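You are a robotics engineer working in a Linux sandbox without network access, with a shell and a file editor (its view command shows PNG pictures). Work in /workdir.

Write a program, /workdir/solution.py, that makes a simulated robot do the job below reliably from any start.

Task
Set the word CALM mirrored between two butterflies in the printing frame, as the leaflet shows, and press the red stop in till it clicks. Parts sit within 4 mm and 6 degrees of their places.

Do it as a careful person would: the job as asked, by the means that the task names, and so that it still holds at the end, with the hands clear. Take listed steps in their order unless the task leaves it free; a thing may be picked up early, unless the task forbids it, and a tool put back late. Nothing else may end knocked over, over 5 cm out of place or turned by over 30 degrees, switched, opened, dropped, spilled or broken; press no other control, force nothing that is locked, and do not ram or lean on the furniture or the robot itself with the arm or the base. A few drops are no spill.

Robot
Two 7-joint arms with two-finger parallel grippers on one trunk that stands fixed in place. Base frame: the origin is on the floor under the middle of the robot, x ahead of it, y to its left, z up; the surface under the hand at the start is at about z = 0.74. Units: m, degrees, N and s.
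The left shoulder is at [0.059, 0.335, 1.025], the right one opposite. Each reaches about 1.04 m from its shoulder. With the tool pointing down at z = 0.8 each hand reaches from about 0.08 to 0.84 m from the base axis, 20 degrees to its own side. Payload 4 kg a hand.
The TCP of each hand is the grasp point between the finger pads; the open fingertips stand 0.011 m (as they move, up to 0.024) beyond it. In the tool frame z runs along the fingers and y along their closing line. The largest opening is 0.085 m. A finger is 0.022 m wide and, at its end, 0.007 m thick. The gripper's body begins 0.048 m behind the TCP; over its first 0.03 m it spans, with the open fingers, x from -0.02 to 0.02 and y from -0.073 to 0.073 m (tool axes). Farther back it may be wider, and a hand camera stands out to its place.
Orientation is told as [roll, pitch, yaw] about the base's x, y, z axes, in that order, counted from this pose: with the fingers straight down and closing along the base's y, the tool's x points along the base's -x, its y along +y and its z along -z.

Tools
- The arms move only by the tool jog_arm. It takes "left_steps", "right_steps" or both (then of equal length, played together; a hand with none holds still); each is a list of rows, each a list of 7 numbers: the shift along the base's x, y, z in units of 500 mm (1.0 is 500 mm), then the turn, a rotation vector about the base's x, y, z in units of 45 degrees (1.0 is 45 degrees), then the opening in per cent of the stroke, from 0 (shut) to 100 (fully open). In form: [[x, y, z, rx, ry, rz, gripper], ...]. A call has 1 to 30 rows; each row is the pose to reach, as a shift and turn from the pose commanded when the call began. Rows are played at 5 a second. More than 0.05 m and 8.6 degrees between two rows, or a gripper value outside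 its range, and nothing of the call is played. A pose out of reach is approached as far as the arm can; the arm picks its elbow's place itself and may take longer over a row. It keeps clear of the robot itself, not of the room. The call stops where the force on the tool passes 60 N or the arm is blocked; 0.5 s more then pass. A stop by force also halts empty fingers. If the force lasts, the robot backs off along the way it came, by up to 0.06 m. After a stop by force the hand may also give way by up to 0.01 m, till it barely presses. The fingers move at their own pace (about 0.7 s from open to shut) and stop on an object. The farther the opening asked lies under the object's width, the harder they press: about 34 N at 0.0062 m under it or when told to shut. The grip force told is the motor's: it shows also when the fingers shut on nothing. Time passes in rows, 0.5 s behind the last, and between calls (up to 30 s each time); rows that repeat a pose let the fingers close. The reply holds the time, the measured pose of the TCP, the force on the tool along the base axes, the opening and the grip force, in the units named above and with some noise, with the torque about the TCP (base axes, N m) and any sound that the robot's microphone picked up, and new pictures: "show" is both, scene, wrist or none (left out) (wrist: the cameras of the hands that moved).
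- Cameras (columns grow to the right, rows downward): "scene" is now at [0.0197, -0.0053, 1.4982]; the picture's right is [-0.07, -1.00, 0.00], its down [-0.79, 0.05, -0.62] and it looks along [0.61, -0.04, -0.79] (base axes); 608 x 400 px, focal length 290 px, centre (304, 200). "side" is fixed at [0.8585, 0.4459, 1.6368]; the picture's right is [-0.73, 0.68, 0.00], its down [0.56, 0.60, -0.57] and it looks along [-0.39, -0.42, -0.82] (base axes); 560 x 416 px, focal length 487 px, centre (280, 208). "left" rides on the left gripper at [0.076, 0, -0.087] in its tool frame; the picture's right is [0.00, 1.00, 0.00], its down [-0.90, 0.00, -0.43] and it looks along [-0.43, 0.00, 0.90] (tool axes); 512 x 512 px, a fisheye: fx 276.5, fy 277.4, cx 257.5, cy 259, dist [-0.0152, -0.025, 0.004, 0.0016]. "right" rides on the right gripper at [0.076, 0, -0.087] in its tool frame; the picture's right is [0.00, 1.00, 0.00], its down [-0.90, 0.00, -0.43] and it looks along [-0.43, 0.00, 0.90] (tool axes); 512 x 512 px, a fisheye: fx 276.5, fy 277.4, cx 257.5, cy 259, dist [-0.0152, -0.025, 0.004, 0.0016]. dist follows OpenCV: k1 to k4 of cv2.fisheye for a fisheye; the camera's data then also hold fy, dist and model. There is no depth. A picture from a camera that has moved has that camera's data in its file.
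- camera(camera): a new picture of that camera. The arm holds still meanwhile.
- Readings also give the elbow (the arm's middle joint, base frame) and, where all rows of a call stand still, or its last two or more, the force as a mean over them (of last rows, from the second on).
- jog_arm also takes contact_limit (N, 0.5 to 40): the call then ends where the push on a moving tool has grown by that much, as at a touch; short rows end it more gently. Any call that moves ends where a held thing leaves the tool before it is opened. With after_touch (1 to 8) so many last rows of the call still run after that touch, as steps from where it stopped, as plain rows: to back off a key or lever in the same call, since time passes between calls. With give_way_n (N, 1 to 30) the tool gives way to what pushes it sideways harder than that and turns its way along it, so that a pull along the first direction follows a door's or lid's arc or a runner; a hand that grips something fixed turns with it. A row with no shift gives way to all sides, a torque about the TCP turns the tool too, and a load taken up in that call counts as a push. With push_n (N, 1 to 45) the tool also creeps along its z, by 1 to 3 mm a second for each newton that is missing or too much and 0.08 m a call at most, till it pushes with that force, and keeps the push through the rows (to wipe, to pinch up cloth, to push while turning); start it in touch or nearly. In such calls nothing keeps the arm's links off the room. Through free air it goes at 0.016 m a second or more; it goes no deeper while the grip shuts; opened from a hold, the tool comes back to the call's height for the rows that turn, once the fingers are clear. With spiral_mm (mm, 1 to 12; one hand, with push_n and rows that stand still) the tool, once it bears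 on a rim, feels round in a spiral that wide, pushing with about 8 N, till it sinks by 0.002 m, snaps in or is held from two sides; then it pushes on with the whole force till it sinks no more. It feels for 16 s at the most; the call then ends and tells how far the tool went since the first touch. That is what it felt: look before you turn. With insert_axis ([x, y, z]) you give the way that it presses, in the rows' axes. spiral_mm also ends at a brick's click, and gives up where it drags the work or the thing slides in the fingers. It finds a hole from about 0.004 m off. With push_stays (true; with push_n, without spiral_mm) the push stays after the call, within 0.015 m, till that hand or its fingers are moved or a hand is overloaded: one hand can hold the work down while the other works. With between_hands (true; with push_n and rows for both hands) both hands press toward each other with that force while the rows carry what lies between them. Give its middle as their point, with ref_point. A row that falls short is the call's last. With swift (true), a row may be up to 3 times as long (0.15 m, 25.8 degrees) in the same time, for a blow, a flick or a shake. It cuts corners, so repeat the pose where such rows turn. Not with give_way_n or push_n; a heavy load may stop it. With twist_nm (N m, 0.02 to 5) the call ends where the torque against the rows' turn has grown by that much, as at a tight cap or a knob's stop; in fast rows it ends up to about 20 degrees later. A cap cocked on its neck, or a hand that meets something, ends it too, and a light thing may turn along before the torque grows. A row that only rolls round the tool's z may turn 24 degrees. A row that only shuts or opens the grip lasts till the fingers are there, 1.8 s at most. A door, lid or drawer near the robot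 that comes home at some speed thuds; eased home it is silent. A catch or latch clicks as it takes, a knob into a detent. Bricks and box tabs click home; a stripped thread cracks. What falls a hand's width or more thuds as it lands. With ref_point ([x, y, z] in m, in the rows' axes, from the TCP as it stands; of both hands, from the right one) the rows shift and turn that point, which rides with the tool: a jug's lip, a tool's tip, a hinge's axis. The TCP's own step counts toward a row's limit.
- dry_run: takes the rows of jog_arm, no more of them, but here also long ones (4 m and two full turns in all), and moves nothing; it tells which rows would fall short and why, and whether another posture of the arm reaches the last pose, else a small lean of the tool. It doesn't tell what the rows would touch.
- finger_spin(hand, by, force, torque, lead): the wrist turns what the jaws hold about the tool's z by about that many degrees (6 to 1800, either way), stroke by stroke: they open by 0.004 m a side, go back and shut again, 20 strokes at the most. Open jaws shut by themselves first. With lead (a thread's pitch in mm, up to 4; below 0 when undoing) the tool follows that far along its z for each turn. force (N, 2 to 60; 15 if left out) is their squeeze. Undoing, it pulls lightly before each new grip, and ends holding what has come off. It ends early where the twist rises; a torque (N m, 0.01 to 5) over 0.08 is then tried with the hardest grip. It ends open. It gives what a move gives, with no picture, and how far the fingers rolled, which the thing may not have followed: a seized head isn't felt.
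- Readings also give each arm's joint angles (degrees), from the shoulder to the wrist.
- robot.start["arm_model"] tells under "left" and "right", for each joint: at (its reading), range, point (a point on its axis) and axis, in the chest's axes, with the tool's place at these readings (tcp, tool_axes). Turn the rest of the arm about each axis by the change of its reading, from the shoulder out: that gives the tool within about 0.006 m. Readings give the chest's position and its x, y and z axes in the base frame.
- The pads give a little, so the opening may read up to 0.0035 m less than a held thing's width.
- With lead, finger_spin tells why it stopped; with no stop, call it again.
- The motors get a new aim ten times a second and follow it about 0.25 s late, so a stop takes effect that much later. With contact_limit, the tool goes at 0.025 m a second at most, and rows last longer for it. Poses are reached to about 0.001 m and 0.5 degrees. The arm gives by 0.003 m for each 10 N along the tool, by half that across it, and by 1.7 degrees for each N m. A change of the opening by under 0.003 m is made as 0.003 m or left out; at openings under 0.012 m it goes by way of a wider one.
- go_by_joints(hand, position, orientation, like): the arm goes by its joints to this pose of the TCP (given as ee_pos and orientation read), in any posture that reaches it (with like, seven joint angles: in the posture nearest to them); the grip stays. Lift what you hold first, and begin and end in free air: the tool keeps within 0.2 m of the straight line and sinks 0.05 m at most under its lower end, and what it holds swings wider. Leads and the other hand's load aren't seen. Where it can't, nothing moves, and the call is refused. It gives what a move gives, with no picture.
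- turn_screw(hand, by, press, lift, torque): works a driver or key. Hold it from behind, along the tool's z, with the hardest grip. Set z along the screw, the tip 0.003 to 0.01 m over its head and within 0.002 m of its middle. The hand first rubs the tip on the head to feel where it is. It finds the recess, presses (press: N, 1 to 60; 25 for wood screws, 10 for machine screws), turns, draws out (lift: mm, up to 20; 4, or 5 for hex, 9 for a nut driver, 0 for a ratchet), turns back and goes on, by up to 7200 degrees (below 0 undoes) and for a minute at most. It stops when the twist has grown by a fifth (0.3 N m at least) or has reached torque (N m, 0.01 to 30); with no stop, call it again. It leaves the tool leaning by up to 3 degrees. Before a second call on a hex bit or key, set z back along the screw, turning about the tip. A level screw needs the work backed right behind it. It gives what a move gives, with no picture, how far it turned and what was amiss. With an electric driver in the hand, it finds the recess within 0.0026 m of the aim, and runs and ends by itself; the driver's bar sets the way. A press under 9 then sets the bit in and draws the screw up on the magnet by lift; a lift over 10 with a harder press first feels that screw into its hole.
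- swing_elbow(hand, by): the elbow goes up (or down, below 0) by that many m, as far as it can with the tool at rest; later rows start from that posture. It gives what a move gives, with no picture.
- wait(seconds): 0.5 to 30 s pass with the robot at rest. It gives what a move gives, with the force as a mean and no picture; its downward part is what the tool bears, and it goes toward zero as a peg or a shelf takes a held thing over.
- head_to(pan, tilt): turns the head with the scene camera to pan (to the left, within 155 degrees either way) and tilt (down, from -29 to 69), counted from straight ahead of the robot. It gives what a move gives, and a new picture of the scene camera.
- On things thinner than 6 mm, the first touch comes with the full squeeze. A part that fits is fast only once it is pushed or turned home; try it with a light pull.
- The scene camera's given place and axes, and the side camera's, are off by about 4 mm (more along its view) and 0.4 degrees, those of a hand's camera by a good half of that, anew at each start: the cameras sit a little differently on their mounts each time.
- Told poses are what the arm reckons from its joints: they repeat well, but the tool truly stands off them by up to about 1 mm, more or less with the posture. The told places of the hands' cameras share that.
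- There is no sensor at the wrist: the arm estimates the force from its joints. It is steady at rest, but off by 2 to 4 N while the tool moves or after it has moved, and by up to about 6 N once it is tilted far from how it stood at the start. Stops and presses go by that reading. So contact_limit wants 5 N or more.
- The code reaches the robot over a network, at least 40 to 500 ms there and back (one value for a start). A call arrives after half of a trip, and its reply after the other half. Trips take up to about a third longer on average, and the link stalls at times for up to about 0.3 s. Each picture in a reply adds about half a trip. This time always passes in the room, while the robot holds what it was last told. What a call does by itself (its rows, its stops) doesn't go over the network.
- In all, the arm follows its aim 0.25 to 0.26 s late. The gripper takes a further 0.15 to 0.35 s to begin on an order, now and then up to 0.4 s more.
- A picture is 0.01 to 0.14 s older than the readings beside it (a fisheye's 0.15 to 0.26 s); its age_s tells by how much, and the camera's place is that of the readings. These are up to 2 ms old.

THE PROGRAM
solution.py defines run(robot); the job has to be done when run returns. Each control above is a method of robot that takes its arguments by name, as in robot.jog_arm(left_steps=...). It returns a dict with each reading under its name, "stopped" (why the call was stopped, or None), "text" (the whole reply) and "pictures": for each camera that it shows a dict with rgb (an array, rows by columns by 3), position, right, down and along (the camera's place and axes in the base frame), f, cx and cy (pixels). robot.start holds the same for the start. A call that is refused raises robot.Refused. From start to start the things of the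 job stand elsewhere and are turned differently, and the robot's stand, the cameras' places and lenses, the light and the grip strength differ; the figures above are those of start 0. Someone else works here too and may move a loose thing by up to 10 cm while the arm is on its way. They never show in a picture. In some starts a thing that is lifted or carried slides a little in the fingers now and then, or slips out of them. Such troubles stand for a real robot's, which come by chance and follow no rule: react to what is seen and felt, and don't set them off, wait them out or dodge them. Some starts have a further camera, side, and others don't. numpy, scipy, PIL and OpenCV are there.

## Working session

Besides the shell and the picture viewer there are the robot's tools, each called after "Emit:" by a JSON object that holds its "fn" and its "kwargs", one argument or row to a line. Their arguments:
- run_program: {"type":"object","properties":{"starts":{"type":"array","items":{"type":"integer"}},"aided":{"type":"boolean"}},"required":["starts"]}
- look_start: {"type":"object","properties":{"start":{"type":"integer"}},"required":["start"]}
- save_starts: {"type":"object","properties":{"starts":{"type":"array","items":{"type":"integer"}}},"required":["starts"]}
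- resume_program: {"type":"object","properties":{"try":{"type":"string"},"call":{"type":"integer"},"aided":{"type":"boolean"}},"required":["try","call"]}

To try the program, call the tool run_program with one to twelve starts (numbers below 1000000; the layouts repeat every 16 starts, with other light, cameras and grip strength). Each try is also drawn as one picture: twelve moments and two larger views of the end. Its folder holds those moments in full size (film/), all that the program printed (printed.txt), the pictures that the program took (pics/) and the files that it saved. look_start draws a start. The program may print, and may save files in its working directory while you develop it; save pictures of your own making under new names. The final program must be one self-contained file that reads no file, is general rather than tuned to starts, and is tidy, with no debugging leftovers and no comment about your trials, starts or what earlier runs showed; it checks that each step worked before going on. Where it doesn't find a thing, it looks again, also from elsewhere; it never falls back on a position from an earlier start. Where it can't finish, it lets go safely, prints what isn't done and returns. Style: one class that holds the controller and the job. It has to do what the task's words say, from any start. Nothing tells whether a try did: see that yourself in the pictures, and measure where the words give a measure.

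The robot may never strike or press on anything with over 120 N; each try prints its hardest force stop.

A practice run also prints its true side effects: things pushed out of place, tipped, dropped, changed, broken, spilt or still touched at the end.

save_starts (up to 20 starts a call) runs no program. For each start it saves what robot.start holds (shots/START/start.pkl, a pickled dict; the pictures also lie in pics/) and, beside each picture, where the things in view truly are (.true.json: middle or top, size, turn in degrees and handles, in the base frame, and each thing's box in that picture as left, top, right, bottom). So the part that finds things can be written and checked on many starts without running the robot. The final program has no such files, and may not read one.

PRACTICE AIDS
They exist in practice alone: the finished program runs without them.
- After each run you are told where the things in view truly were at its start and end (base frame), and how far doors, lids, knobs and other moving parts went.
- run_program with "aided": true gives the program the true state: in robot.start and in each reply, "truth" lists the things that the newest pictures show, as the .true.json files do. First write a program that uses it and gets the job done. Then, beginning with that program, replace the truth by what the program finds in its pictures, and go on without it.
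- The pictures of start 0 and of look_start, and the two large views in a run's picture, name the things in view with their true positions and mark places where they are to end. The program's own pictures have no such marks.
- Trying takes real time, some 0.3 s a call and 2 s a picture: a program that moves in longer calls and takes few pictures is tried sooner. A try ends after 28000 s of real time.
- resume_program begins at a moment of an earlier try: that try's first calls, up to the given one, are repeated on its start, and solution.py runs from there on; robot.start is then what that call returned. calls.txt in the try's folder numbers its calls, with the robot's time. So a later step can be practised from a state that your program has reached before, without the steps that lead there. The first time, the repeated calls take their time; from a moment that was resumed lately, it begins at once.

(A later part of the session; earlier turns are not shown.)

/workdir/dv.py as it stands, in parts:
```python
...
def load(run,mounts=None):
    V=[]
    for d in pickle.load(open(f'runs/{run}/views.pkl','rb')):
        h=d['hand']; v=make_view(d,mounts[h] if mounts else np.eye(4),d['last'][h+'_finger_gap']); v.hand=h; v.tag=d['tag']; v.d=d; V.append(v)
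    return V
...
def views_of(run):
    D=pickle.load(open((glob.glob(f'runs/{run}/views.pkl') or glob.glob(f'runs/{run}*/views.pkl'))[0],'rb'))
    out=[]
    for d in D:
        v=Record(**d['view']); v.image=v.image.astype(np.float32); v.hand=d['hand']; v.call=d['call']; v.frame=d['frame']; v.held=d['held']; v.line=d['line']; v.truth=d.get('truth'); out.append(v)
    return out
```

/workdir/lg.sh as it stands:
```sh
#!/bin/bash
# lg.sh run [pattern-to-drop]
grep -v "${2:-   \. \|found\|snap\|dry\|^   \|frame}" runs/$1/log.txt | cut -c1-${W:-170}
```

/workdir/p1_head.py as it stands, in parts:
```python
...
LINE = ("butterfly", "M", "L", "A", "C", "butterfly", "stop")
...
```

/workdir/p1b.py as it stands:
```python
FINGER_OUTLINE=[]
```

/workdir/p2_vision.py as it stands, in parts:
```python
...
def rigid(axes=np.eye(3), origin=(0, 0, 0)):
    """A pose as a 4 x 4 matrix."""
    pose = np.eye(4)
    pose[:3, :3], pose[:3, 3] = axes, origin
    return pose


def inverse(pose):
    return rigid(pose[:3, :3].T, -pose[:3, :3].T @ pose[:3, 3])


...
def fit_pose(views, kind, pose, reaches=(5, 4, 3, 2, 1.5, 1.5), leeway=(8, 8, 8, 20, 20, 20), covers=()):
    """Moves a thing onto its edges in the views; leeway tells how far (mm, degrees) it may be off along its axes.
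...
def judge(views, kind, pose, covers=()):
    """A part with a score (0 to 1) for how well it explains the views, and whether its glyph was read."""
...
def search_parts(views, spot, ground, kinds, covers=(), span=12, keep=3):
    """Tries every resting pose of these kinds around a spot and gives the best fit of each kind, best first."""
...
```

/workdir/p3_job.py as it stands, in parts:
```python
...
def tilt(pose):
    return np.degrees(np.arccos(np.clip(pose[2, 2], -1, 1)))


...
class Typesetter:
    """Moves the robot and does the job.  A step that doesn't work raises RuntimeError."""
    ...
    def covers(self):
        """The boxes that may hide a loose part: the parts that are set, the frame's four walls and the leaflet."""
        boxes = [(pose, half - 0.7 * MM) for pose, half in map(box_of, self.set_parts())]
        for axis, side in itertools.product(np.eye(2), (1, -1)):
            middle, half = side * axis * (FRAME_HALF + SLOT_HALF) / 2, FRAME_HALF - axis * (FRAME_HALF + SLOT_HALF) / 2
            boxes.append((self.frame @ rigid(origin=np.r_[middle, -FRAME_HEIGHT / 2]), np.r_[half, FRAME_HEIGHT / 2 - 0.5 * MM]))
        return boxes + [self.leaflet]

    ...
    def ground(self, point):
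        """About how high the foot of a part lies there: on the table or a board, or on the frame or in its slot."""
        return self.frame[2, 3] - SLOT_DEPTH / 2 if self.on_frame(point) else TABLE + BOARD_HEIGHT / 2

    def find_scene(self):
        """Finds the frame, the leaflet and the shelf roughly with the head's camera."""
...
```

```bash
cd /workdir; W=190 ./lg.sh 034_start216 "snap\|above\|entry\|lowered\|slid\|   \. \|joints\|dry\|found\|\] frame\|OFF\|held False" | awk '/===== stop/{n++} n>=1'
```

```text
[317 544s] ===== stop 544.400
[321 553s] inspected stop 0.73* [ 633.54 -409.43  752.21] yaw -42.5 tilt 90 (array([ 0.  ,  0.01, -0.01]), array([0.05, 0.06, 0.01]), np.float64(85.60132598876953))
[322 553s] plan right False 10.833 0.048 grip [-0. -1. -0.] [ 1.  0. -0.] [-19.52   0.     0.  ] [0.4  0.02 0.75] [-1.  0.  0.]
[326 562s] last look stop 0.75* [ 634.16 -408.9   754.21] yaw -166.6 tilt 90 [0.62 0.53 2.  ]
[330 568s] gripped [-0.5   0.    0.27] 30.000
[332 572s] TROUBLE the stop slipped out of the fingers
[334 575s] ===== stop 575.100
[339 586s] inspected None None
[343 598s] inspected stop 0.77* [ 492.42 -150.31  746.64] yaw -175.7 tilt 90 None
[344 598s] plan right False 2.513 0.048 grip [-0. -1. -0.] [ 0.87  0.   -0.5 ] [-23.83   0.    13.76] [0.4  0.02 0.75] [0. 0. 1.]
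[348 608s] last look stop 0.85* [ 492.94 -149.37  747.86] yaw -158.4 tilt 90 [0.52 0.94 1.22]
[352 613s] gripped [-0.34  0.    0.61] 30.000
[356 622s] held True 0.722 [ 0.31 -0.02 -0.14] [-0. -0.  0.]
[358 628s] put down [0.12 0.15 0.98]
[360 631s] ===== stop 630.700
[365 640s] inspected stop 0.71* [400.29  21.49 749.37] yaw 149.8 tilt 0 None
[366 640s] plan right True 0.000 0.048 grip [0. 1. 0.] [ 0.  0. -1.] [ 5.    0.   24.02] [ 0.6  -0.14  0.76] [-0. -0.  1.]
[371 649s] last look stop 0.71* [400.66  21.67 751.48] yaw 150.0 tilt 0 [0.36 0.18 2.11]
[375 655s] gripped [-0.13  0.   -0.42] 30.000
[380 662s] held True 0.599 [ 0.09 -0.07 -0.23] [-0.  0.  0.]
[386 672s] seated [ 1.42  0.11 -0.51]
[390 676s] sits 6 stop 0.81* [ 594.52 -138.16  761.93] yaw -135.7 tilt 0 [ 1.15 -0.08  0.09] [ 0.   -0.07  0.01]
[394 688s] press 10 [ 0.01  0.51 -0.73] False
[395 690s] press 16 [-0.19  0.51 -0.83] False
[396 691s] press 21 [-0.29  0.51 -0.93] False
[397 693s] press 26 [-0.29  0.51 -0.93] False
[402 704s] press 10 [-0.43  0.22 -0.73] False
[403 706s] press 16 [-0.53  0.22 -0.83] False
[404 708s] press 21 [-0.53  0.22 -0.83] False
[405 710s] press 26 [-0.63  0.22 -0.83] False
[410 720s] press 10 [-0.14 -0.19 -0.63] False
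[411 722s] press 16 [-0.14 -0.19 -0.73] False
[412 724s] press 21 [-0.24 -0.19 -0.73] False
[413 726s] press 26 [-0.24 -0.19 -0.73] False
[414 728s] TROUBLE the stop doesn't click this way up
[416 731s] ===== stop 731.300
[420 739s] inspected stop 0.64* [ 596.03 -137.46  760.75] yaw 41.8 tilt 71 (array([ 0.01,  0.01, -0.02]), array([0.04, 0.05, 0.01]), np.float64(45.0))
[421 739s] plan right False 13.795 0.035 grip [0. 1. 0.] [0.87 0.   0.5 ] [-25.6   0.   -6.7] [0.4  0.02 0.75] [-1.  0.  0.]
[425 756s] last look stop 0.80* [ 596.72 -135.86  765.85] yaw 40.6 tilt 101 [0.69 1.6  5.1 ]
[429 762s] gripped [ 0.97  0.   -0.92] 30.000
[432 766s] held True 0.656 [  7.62  -0.   -12.41] [-0.    6.29  0.  ]
[434 770s] put down [-0.37  0.54 14.05]
[441 785s] sits 0 butterfly 0.85* [711.02 -24.96 758.9 ] yaw -135.8 tilt 0 [-1.33  0.59 -0.51] [-0.04  0.02 -0.07]
[441 785s] sits 1 M 0.77* [687.24 -47.5  758.85] yaw -135.7 tilt 0 [-1.07  0.16 -0.56] [0.08 0.15 0.03]
[441 785s] sits 2 L 0.79* [668.86 -65.81 759.02] yaw -135.9 tilt 0 [-0.63  0.45 -0.39] [-0.03  0.02 -0.1 ]
[441 785s] sits 3 A 0.81* [652.24 -82.48 758.95] yaw -135.8 tilt 0 [-0.6   0.81 -0.46] [-0.07  0.04 -0.  ]
[441 785s] sits 4 C 0.78* [ 633.48 -100.31  759.09] yaw -135.8 tilt 0 [-0.21  0.5  -0.32] [ 0.02 -0.05 -0.01]
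[441 785s] sits 5 butterfly 0.83* [ 612.54 -120.79  759.01] yaw -135.7 tilt 0 [ 0.08  0.57 -0.4 ] [-0.02 -0.08  0.05]
[441 785s] ===== stop 785.300
[445 795s] inspected stop 0.71* [379.11  10.29 750.21] yaw 28.1 tilt 0 None
[446 795s] plan right True 0.000 0.048 grip [0. 1. 0.] [ 0.  0. -1.] [ 5.    0.   24.02] [ 0.59 -0.14  0.76] [-0.  0.  1.]
[450 805s] last look stop 0.77* [378.66  10.04 751.91] yaw 28.4 tilt 0 [-0.45 -0.26  1.69]
[454 810s] gripped [0.08 0.   0.47] 30.000
[460 821s] held True 0.697 [ 0.05 -0.11 -0.16] [-0.  0.  0.]
[466 831s] seated [ 1.7  0.4 -0.3]
[470 835s] sits 6 stop 0.72* [ 593.92 -138.32  761.92] yaw -135.7 tilt 0 [1.87 0.01 0.14] [-0.04 -0.05  0.03]
[474 847s] press 10 [ 0.16  0.   -0.56] False
[475 849s] press 16 [-0.04  0.   -0.56] False
[476 851s] press 21 [-0.04  0.   -0.66] False
[477 853s] press 26 [-0.14  0.   -0.66] False
[482 864s] press 10 [ 0.41  0.41 -0.56] False
[483 866s] press 16 [ 0.31  0.41 -0.66] False
[484 867s] press 21 [ 0.31  0.31 -0.66] False
[485 869s] press 26 [ 0.21  0.31 -0.76] False
[490 880s] press 10 [-0.39  0.09 -0.66] False
[491 882s] press 16 [-0.49  0.09 -0.66] False
[492 884s] press 21 [-0.49  0.09 -0.76] False
[493 886s] press 26 [-0.49  0.09 -0.76] False
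[494 888s] TROUBLE the stop doesn't click this way up
[496 891s] ===== stop 891.100
[500 899s] inspected stop 0.59* [ 594.91 -136.8   763.64] yaw 44.1 tilt 63 (array([ 0.01,  0.01, -0.02]), array([0.04, 0.04, 0.01]), np.float64(44.99998092651367))
[501 899s] plan right False 12.937 0.035 grip [0. 1. 0.] [0.87 0.   0.5 ] [-23.63   0.    -2.1 ] [0.4  0.02 0.75] [-1.  0.  0.]
[505 909s] last look stop 0.77* [ 596.35 -136.23  767.02] yaw 44.3 tilt 114 [1.44 0.56 3.38]
[509 914s] gripped [0.2  0.   0.15] 30.000
[512 918s] held True 0.540 [-0.19 -0.18 -0.39] [ 0. -0. -0.]
[514 922s] put down [-0.49 -0.12  9.76]
[521 936s] sits 0 butterfly 0.85* [710.81 -24.99 758.87] yaw -135.9 tilt 0 [-1.44  0.6  -0.58] [ 0.    0.   -0.09]
[521 936s] sits 1 M 0.79* [686.97 -47.55 758.85] yaw -135.7 tilt 0 [-1.13  0.17 -0.6 ] [0.07 0.15 0.09]
[521 936s] sits 2 L 0.79* [668.58 -65.85 758.93] yaw -135.9 tilt 0 [-0.69  0.48 -0.52] [-0.03  0.03 -0.02]
[521 936s] sits 3 A 0.80* [651.89 -82.5  758.93] yaw -135.8 tilt 0 [-0.62  0.8  -0.52] [-0.1  0.   0. ]
[521 936s] sits 4 C 0.77* [ 633.23 -100.24  759.  ] yaw -135.8 tilt 0 [-0.36  0.52 -0.44] [ 0.01 -0.01  0.01]
[521 936s] sits 5 butterfly 0.84* [ 612.1  -120.75  758.93] yaw -135.8 tilt 0 [ 0.08  0.52 -0.51] [-0.04 -0.03  0.02]
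[521 936s] ===== stop 935.700
[525 945s] inspected stop 0.71* [387.26  13.91 751.21] yaw 31.0 tilt 0 None
[526 945s] plan right True 0.000 0.048 grip [0. 1. 0.] [ 0.  0. -1.] [ 5.    0.   24.02] [ 0.59 -0.14  0.76] [-0.  0.  1.]
[530 953s] last look stop 0.73* [388.01  14.74 751.63] yaw -148.9 tilt 0 [0.75 0.82 0.42]
[534 959s] gripped [-0.35  0.    0.34] 30.000
[539 965s] held True 0.725 [ 0.08 -0.09  0.77] [-0.  0.  0.]
[548 980s] seated [1.32 0.16 0.06]
[552 985s] sits 6 stop 0.80* [ 594.57 -137.09  762.02] yaw -135.9 tilt 0 [ 0.85 -0.23  0.13] [ 0.03 -0.07 -0.03]
[556 997s] press 10 [ 0.58  0.06 -0.87] False
[557 998s] press 16 [ 0.48 -0.04 -0.97] False
[558 1000s] press 21 [ 0.38 -0.04 -0.97] False
[559 1002s] press 26 [ 0.38 -0.04 -0.97] False
[564 1013s] press 10 [-0.07  0.17 -0.77] False
[565 1015s] press 16 [-0.17  0.17 -0.87] False
[566 1016s] press 21 [-0.17  0.17 -0.87] False
[567 1018s] press 26 [-0.27  0.17 -0.97] False
[572 1029s] press 10 [ 0.33  0.45 -0.77] False
[573 1031s] press 16 [ 0.23  0.45 -0.87] False
[574 1033s] press 21 [ 0.23  0.45 -0.87] False
[575 1035s] press 26 [ 0.13  0.45 -0.87] False
[576 1037s] TROUBLE the stop doesn't click this way up
[578 1040s] ===== stop 1040.300
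[582 1048s] inspected stop 0.67* [ 593.23 -138.4   761.  ] yaw 43.1 tilt 0 (array([ 0.01,  0.01, -0.02]), array([0.04, 0.05, 0.01]), np.float64(44.99998092651367))
[583 1048s] plan right False 21.833 0.048 grip [0. 1. 0.] [0. 0. 1.] [ -7.     0.   -25.52] [0.4  0.02 0.75] [ 0.  0. -1.]
[587 1060s] last look stop 0.71* [ 594.23 -137.47  762.5 ] yaw 42.7 tilt 180 [1.01 0.93 1.5 ]
[591 1065s] gripped [0.94 0.   0.19] 30.000
[594 1070s] held True 0.600 [-0.16 -0.02  0.91] [0. 0. 0.]
[596 1076s] put down [-0.17  0.03  0.18]
[603 1089s] sits 0 butterfly 0.83* [710.88 -24.68 758.65] yaw -136.0 tilt 0 [-1.52  0.62 -0.66] [-0.03  0.03 -0.11]
[603 1089s] sits 1 M 0.77* [686.92 -47.25 758.68] yaw -135.9 tilt 0 [-1.1   0.18 -0.63] [0.04 0.1  0.02]
[603 1089s] sits 2 L 0.80* [668.49 -65.46 758.82] yaw -136.1 tilt 0 [-0.69  0.44 -0.49] [-0.02  0.01 -0.13]
[603 1089s] sits 3 A 0.80* [651.85 -82.16 758.76] yaw -135.9 tilt 0 [-0.62  0.86 -0.55] [-0.06  0.05  0.01]
[603 1089s] sits 4 C 0.76* [633.1  -99.82 758.95] yaw -135.9 tilt 0 [-0.36  0.51 -0.36] [-0.01 -0.07  0.02]
[603 1089s] sits 5 butterfly 0.83* [ 611.88 -120.28  758.93] yaw -136.0 tilt 0 [ 0.11  0.45 -0.38] [-0.01 -0.08 -0.04]
[603 1089s] ===== stop 1088.900
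[607 1098s] inspected stop 0.70* [399.15  21.57 751.16] yaw 30.2 tilt 180 None
[608 1098s] plan right False 10.893 0.034 grip [1. 0. 0.] [ 0.   -0.87  0.5 ] [  0.    15.6  -13.62] [0.4  0.02 0.76] [0. 1. 0.]
[613 1108s] last look stop 0.83* [399.3   21.69 752.58] yaw 31.1 tilt 180 [0.15 0.12 1.42]
[617 1113s] gripped [-0.06  0.   -0.06] 16.000
[621 1120s] held True 0.754 [-3.14 -0.12  1.91] [-0.   -1.28  0.  ]
[623 1126s] put down [ 0.13  0.05 -0.18]
[625 1129s] ===== stop 1129.000
[630 1138s] inspected stop 0.75* [399.55  21.64 753.8 ] yaw 60.1 tilt 90 None
[631 1138s] plan right False 0.711 0.034 grip [1. 0. 0.] [ 0.   -0.5  -0.87] [ 0.   11.16 19.33] [0.4  0.02 0.75] [0. 0. 1.]
[636 1149s] last look stop 0.74* [399.4   21.75 755.85] yaw 59.7 tilt 90 [-0.15  0.11  2.05]
[640 1154s] gripped [0.19 0.   0.05] 16.000
[643 1157s] TROUBLE the stop slipped out of the fingers
[645 1160s] ===== stop 1159.900
[649 1169s] inspected None None
[653 1182s] inspected stop 0.72* [466.47 -18.14 750.11] yaw 59.5 tilt 0 None
[654 1182s] plan right True 0.000 0.048 grip [0. 1. 0.] [ 0.  0. -1.] [ 5.    0.   24.02] [ 0.59 -0.14  0.76] [-0.  0.  1.]
[658 1188s] last look stop 0.75* [466.84 -17.5  751.77] yaw -120.4 tilt 0 [0.36 0.64 1.66]
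[662 1193s] gripped [-0.09  0.    0.92] 30.000
[667 1200s] held True 0.702 [ 0.04 -0.05 -0.35] [-0.  0.  0.]
[673 1210s] seated [0.91 0.28 1.44]
[677 1215s] sits 6 stop 0.68* [ 593.59 -137.71  762.18] yaw -135.9 tilt 0 [ 2.21 -0.13  0.19] [-0.04 -0.03  0.06]
[681 1226s] press 10 [-0.15  0.26  0.03] False
[682 1228s] press 16 [-0.15 -0.04 -0.97] True
[687 1238s] sits 0 butterfly 0.84* [710.83 -24.4  758.92] yaw -136.0 tilt 0 [-1.13  0.61 -0.49] [-0.05  0.07 -0.12]
[687 1238s] sits 1 M 0.78* [686.96 -46.9  758.89] yaw -135.8 tilt 0 [-0.83  0.16 -0.51] [0.09 0.13 0.05]
[687 1238s] sits 2 L 0.78* [668.55 -65.13 758.97] yaw -136.0 tilt 0 [-0.42  0.44 -0.44] [-0.03  0.02 -0.07]
[687 1238s] sits 3 A 0.78* [651.86 -81.73 759.07] yaw -135.9 tilt 0 [-0.38  0.74 -0.34] [-0.15  0.07 -0.02]
[687 1238s] sits 4 C 0.77* [633.13 -99.45 759.19] yaw -135.9 tilt 0 [-0.1   0.43 -0.22] [-0.01  0.01  0.02]
[687 1238s] sits 5 butterfly 0.84* [ 612.   -119.94  759.06] yaw -135.9 tilt 0 [ 0.33  0.44 -0.34] [-0.02 -0.06 -0.02]
[687 1238s] sits 6 stop 0.56* [ 592.2  -138.71  760.45] yaw -136.0 tilt 0 [ 2.61  0.13 -0.46] [-0.04 -0.18 -0.09]
```

```bash
cd /workdir; grep -n "def box_distance" -A6 p2_vision.py; grep -n "def search_parts" -B2 -A42 p2_vision.py; cat > t49.py <<'E'
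from dv import *
import re,sys
def note(*a): pass
exec(open('p3_job.py').read())
S=pickle.load(open('shots/15/start.pkl','rb'))
job=Typesetter(Record(start=S,head_to=lambda **k:S)); job.find_scene()
for f in sorted(glob.glob('runs/03*/log.txt')+glob.glob('runs/028*/log.txt')):
    L=open(f).read().split('\n'); V=None
    for i,l in enumerate(L):
        if "TROUBLE the stop doesn't click" in l:
            V=V or views_of(f.split('/')[1])
            ids=[int(x.split()[-1]) for x in L[i:i+25] if '] snap' in x][:2]
            vs=[V[k] for k in ids]; job.frame=vs[0].frame; job.line=list(LINE[:6]); job.leaflet=(rigid(origin=(2,0,0)),np.ones(3)*.01)
            seat=job.frame@job.seat(); cov=job.covers()
            fits=[judge(vs,'stop',fit_pose(vs,'stop',seat@rigid(origin=X*0.0017),leeway=(8,8,8)+t,covers=cov),cov) for t in ((20,20,20),(0.5,0.5,0.5))]
            best=search_parts(vs,seat[:3,3],job.ground(seat[:3,3]),['stop'],cov)[:1]
            print(f[5:17],*[f"{x.score:.2f}{'*' if x.read else ''} t{tilt(x.pose):.0f} {(inverse(seat)@x.pose)[:3,3]*1000}" for x in fits+best],sep=' | ')
E
python3 t49.py
```

```text
50:def box_distance(points, pose, half):
51-    """How far points lie outside a box; negative inside."""
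52-    over = np.abs(carry(inverse(pose), points)) - half
53-    return np.linalg.norm(np.maximum(over, 0), axis=-1) + np.minimum(over.max(-1), 0)
54-
55-
56-def tip_length(gap):
377-
378-
379:def search_parts(views, spot, ground, kinds, covers=(), span=12, keep=3):
380-    """Tries every resting pose of these kinds around a spot and gives the best fit of each kind, best first."""
381-    cell, radius = 1.5 * MM, 24
382-    centre, size, shifts = np.r_[spot[:2], ground + 0.012], 2 * radius + 1, 2 * span + 1
383-    steps = np.arange(-radius - span, radius + span + 1) * cell
384-    views = [view for view in views if in_sight(view, project(view, centre))]
385-    stacks = []
386-    for view in views:
387-        maps = edge_maps(*flatten(view, centre[0] + steps, centre[1] + steps, centre[2]))
388-        stacks.append(np.lib.stride_tricks.sliding_window_view(maps, (shifts, shifts), (1, 2)).reshape(-1, shifts ** 2))
389-    found = []
390-    for kind in kinds if views else ():
391-        axes, heights = resting_poses(kind)
392-        origins = np.c_[np.zeros((len(axes), 2)), heights - 0.012]
393-        total = weight = 0
394-        for view, stack in zip(views, stacks):
395-            eye = view.pose[:3, 3] - centre
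396-            edges = part_edges(kind, np.einsum("hji,hj->hi", axes, eye - origins), 4 * MM)
397-            points, along, outward = (a @ axes.transpose(0, 2, 1) for a in (edges.points, edges.along, edges.outward))
398-            ray = points + origins[:, None] - eye
399-            index = np.clip(np.round((eye - ray * eye[2] / ray[..., 2:])[..., :2] / cell) + radius, 0, size - 1).astype(int)
400-            normal = np.cross(along, ray)
401-            normal = unit(normal[..., :2] * np.sign((normal * outward).sum(-1, keepdims=True)))[edges.seen]
402-            coloured = edges.colour.any(-1)[edges.seen]
403-            doubled = np.c_[normal[:, 0] ** 2 - normal[:, 1] ** 2, 2 * normal[:, 0] * normal[:, 1]]
404-            layer = np.where(coloured, 2 if kind in GLYPHS else 4, 0)[:, None] + (0, 1)
405-            columns = layer * size ** 2 + (index[edges.seen] @ (size, 1))[:, None]
406-            template = sparse.csr_matrix((np.where(coloured[:, None], normal, doubled).astype(np.float32).ravel(), columns.ravel(),
407-                                          np.r_[0, 2 * np.cumsum(edges.seen.sum(1))]), (len(axes), len(stack)))
408-            total = total + ndimage.maximum_filter((template @ stack).reshape(-1, shifts, shifts), (1, 2, 2))
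409-            weight = weight + edges.seen.sum(1)
410-        total = total.reshape(len(axes), -1) / (weight[:, None] + 25 * len(views))
411-        merit, fits = total.max(1), []
412-        for _ in range(keep):
413-            best = merit.argmax()
414-            shift = (np.array(divmod(total[best].argmax(), shifts)) - span - 0.5) * cell
415-            pose = fit_pose(views, kind, rigid(axes[best], centre + origins[best] + np.r_[shift, 0]), covers=covers)
416-            fits.append(judge(views, kind, pose, covers))
417-            merit[np.einsum("hij,ij->h", axes, axes[best]) > 2.85] = -1
418-        found.append(max(fits, key=lambda fit: fit.score))
419-    return sorted(found, key=lambda fit: -fit.score)
420-
421-
028_start112 | 0.71* t3 [ 1.94 -0.53 -1.25] | 0.70* t0 [ 2.15 -0.6  -1.26] | 0.71* t2 [ 1.96 -0.59 -1.22]
028_start114 | 0.71* t7 [ 0.76 -0.75  0.02] | 0.70* t0 [ 0.69 -0.3   1.11] | 0.76* t3 [ 0.85 -0.56  1.11]
028_start115 | 0.86* t3 [1.09 0.06 1.98] | 0.82* t0 [0.73 0.13 2.  ] | 0.85* t4 [ 1.08 -0.02  2.04]
028_start115 | 0.86* t3 [1.38 0.15 0.85] | 0.82* t0 [1.04 0.23 0.8 ] | 0.66* t81 [-2.64  0.53  5.15]
028_start115 | 0.85* t3 [1.57 0.45 0.49] | 0.81* t0 [1.27 0.48 0.45] | 0.85* t3 [1.58 0.42 0.5 ]
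028_start115 | 0.83* t3 [0.9  0.01 0.58] | 0.80* t0 [0.48 0.03 0.71] | 0.63* t20 [ 3.84  0.37 -0.18]
028_start120 | 0.62* t5 [ 3.03 -0.05 -0.2 ] | 0.68* t0 [ 2.53  0.   -0.54] | 0.69* t3 [ 2.8   0.07 -0.19]
028_start143 | 0.80* t6 [ 3.33  0.83 -0.35] | 0.73* t0 [ 2.66  0.69 -0.51] | 0.59* t83 [0.25 0.61 2.78]
030_start164 | 0.76* t2 [ 1.96  0.45 -0.63] | 0.72* t0 [ 2.19  0.38 -0.44] | 0.76* t2 [ 1.97  0.44 -0.6 ]
030_start168 | 0.71* t2 [ 2.17  0.05 -1.13] | 0.72* t0 [ 2.01  0.12 -1.16] | 0.71* t1 [ 2.11  0.04 -1.13]
030_start170 | 0.75* t1 [ 0.46 -0.32 -0.56] | 0.74* t0 [ 0.3  -0.27 -0.61] | 0.75* t2 [ 0.47 -0.3  -0.52]
030_start184 | 0.61* t5 [ 2.67  0.14 -0.72] | 0.65* t0 [ 2.14  0.03 -0.82] | 0.65* t3 [ 2.54  0.15 -0.61]
031_start191 | 0.79* t8 [ 0.89 -0.47  0.97] | 0.75* t0 [0.55 0.05 0.71] | 0.63* t24 [ 4.67 -1.3  -0.44]
032_start194 | 0.71* t6 [ 0.96 -1.15 -1.2 ] | 0.63* t0 [ 0.89 -0.7  -0.76] | 0.70* t6 [ 0.95 -1.13 -1.16]
032_start197 | 0.79* t1 [ 0.67 -0.06 -0.26] | 0.76* t0 [ 0.64 -0.03 -0.25] | 0.79* t1 [ 0.67 -0.05 -0.25]
032_start200 | 0.70* t3 [ 1.26 -0.09  0.11] | 0.70* t0 [0.98 0.05 0.  ] | 0.69* t3 [ 1.31 -0.13  0.15]
033_start192 | 0.76* t7 [ 2.36  1.39 -0.02] | 0.71* t0 [ 2.83  0.88 -0.26] | 0.75* t7 [2.38 1.42 0.03]
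034_start208 | 0.70* t0 [ 1.71 -0.59  0.22] | 0.68* t0 [ 1.74 -0.59  0.2 ] | 0.69* t1 [ 1.76 -0.58  0.14]
034_start209 | 0.66* t2 [ 2.19  0.55 -0.24] | 0.66* t0 [ 2.11  0.56 -0.4 ] | 0.66* t2 [ 2.19  0.54 -0.21]
034_start216 | 0.63* t6 [ 2.65  0.25 -1.4 ] | 0.66* t0 [ 2.01  0.22 -1.51] | 0.66* t1 [ 2.16  0.29 -1.43]
034_start216 | 0.64* t4 [ 3.57 -0.24 -1.15] | 0.64* t0 [ 3.11 -0.28 -1.24] | 0.59* t63 [ 0.1  -0.52  1.87]
034_start216 | 0.64* t6 [ 3.24 -0.43 -0.87] | 0.69* t0 [ 2.57 -0.44 -1.02] | 0.68* t3 [ 2.88 -0.32 -0.88]
034_start218 | 0.68* t3 [ 2.    0.58 -0.06] | 0.66* t0 [ 1.74  0.74 -0.03] | 0.68* t2 [ 1.97  0.66 -0.04]
```

```bash
cd /workdir; grep -h "above" runs/02[58]*/log.txt runs/03*/log.txt | sed 's/.*lowest //' | awk '{printf "%.0f\n",$1}' | sort -n | uniq -c; grep -h "held True" runs/02[58]*/log.txt runs/03*/log.txt | sed 's/.*held True//; s/[][]/ /g' | awk '{n++; if (sqrt($2*$2+$4*$4)>2) print $0} END{print n}' | head -70
```

```text
    480 0
     17 1
      1 2
      1 3
      6 4
 0.806   0.1  -0.07  2.98   -0.    6.56 -0.   
 0.670   0.43 -0.12  2.23    0.    8.38 -0.   
 0.668  -0.07  0.04  3.76   -0.    0.01 -0.   
 0.825  0.09 0.07 2.07    0. -0. -0. 
 0.830  -0.27 -0.01  2.2    -0.   -0.01  0.   
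 0.699  0.08 0.02 2.84   -0.  0.  0. 
 0.658   0.43 -0.1   2.11    0.  0. -0. 
 0.740  0.49 0.   2.28   -0.    0.07  0.   
 0.603  -0.01  0.01  2.5    -0.  0.  0. 
 0.795   1.79 -0.   -3.5    -0.    4.93  0.   
 0.343   2.01 -0.19  3.35    -0.   -10.36   0.   
 0.707   0.14 -0.1  -2.29   -0.  0.  0. 
 0.679  -0.66  0.2   2.28   -0.    6.23  0.   
 0.675   0.49 -0.16  2.36   -0.    9.76  0.   
 0.858  -2.33 -0.12  3.4     0.    2.85 -0.   
 0.669   1.86 -0.02  3.15   -0.   18.95  0.   
 0.761  -0.12 -0.08  2.      0. -0. -0. 
 0.726  0.79 0.06 3.05   0.   0.01 0.   
 0.776  0.04 0.01 2.16    0.  0. -0. 
 0.577  0.08 0.04 3.22   -0.  0.  0. 
 0.605  0.95 0.01 2.61   -0.  0. -0. 
 0.727   0.08 -0.11  2.08   -0.  0.  0. 
 0.755   0.29 -0.08  1.99   -0. -0.  0. 
 0.624  -1.45 -0.12  1.89   -0. -0.  0. 
 0.821  -3.37 -0.08  1.31   -0.   -6.33  0.   
 0.791  -0.3  -0.08  2.49   -0. -0.  0. 
 0.822  -1.81 -0.05  2.01    0.    7.72 -0.   
 0.755  -1.46  0.01  2.14    0.   -2.17 -0.   
 0.679   0.44 -0.15  4.69   -0.   11.01  0.   
 0.692  -1.93  0.03  6.29    0.   -0.01 -0.   
 0.805  0.13 0.01 4.45    0.   -0.01 -0.   
 0.727   0.03 -0.    3.41   -0. -0.  0. 
 0.764  -0.03 -0.1   2.52   -0.   -0.01  0.   
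 0.747   0.01 -0.02  3.79    0. -0. -0. 
 0.740  0.03 0.03 3.22   0. 0. 0. 
 0.732   0.05 -0.01  3.63    0. -0.  0. 
 0.650  0.98 0.   2.74    0.  18.5 -0.  
 0.633  0.83 0.02 2.31   -0.    0.01  0.   
 0.693   3.51 -0.23 -1.85    0.    4.11 -0.   
 0.725   0.13 -0.18  2.68   -0. -0.  0. 
 0.710  -1.86 -0.02  4.52    0.    3.12 -0.   
 0.598  0.04 0.43 3.1    -0.  0.  0. 
 0.799  -0.55 -0.29  3.37   -0.  0.  0. 
 0.758   0.43 -0.07  2.07   -0.  0.  0. 
 0.605  -0.04  0.01  2.9    -0.  0.  0. 
 0.736  0.43 0.11 2.44    0.  0. -0. 
 0.736   0.01 -0.06  3.02    0.  0. -0. 
 0.783  -3.06 -0.05  4.32    0.   -4.43 -0.   
 0.713   1.27 -0.05 -1.85   -0.   -2.88  0.   
 0.505   0.04 -0.27  2.24    0.  0. -0. 
 0.706   0.6  -0.1   3.18   -0.  0.  0. 
 0.683  -1.04 -0.14  2.47    0.    4.97 -0.   
 0.754  -0.1   0.02  3.61   -0. -0.  0. 
 0.590  -0.04 -0.29  2.25    0. -0. -0. 
 0.748  -0.06  0.06  3.42   0. 0. 0. 
 0.738   3.2   0.44 -2.89   -0.   -1.27 -0.   
 0.747   3.29  0.34 -3.26    0.   -1.94 -0.   
 0.768   3.14  0.49 -3.41   -0.   -2.88 -0.   
 0.685  -1.22 -0.1   3.53   -0.    8.64  0.   
 0.819  -1.55 -0.13  1.85    0.    3.64 -0.   
 0.758  -0.3  0.   4.9    0.    7.84 -0.   
 0.737   2.93  0.04 -0.25    0.  -8.9 -0.  
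 0.741  -1.74 -0.15  4.33   -0.    6.27  0.   
 0.744  -0.68 -0.07  3.15   -0.   10.62 -0.   
 0.796   0.31 -0.01  2.65   -0.    3.05  0.   
 0.750  -0.15  0.02  4.34    0.   9.1 -0.  
 0.803  -1.22 -0.19  5.18   0.   5.93 0.   
 0.672  -1.87 -0.07  2.23    0.   22.69 -0.   
 0.700   1.63 -0.11  2.73    -0.   -12.46   0.   
 0.717  -1.55 -0.1   1.69    0.   22.29 -0.   
```

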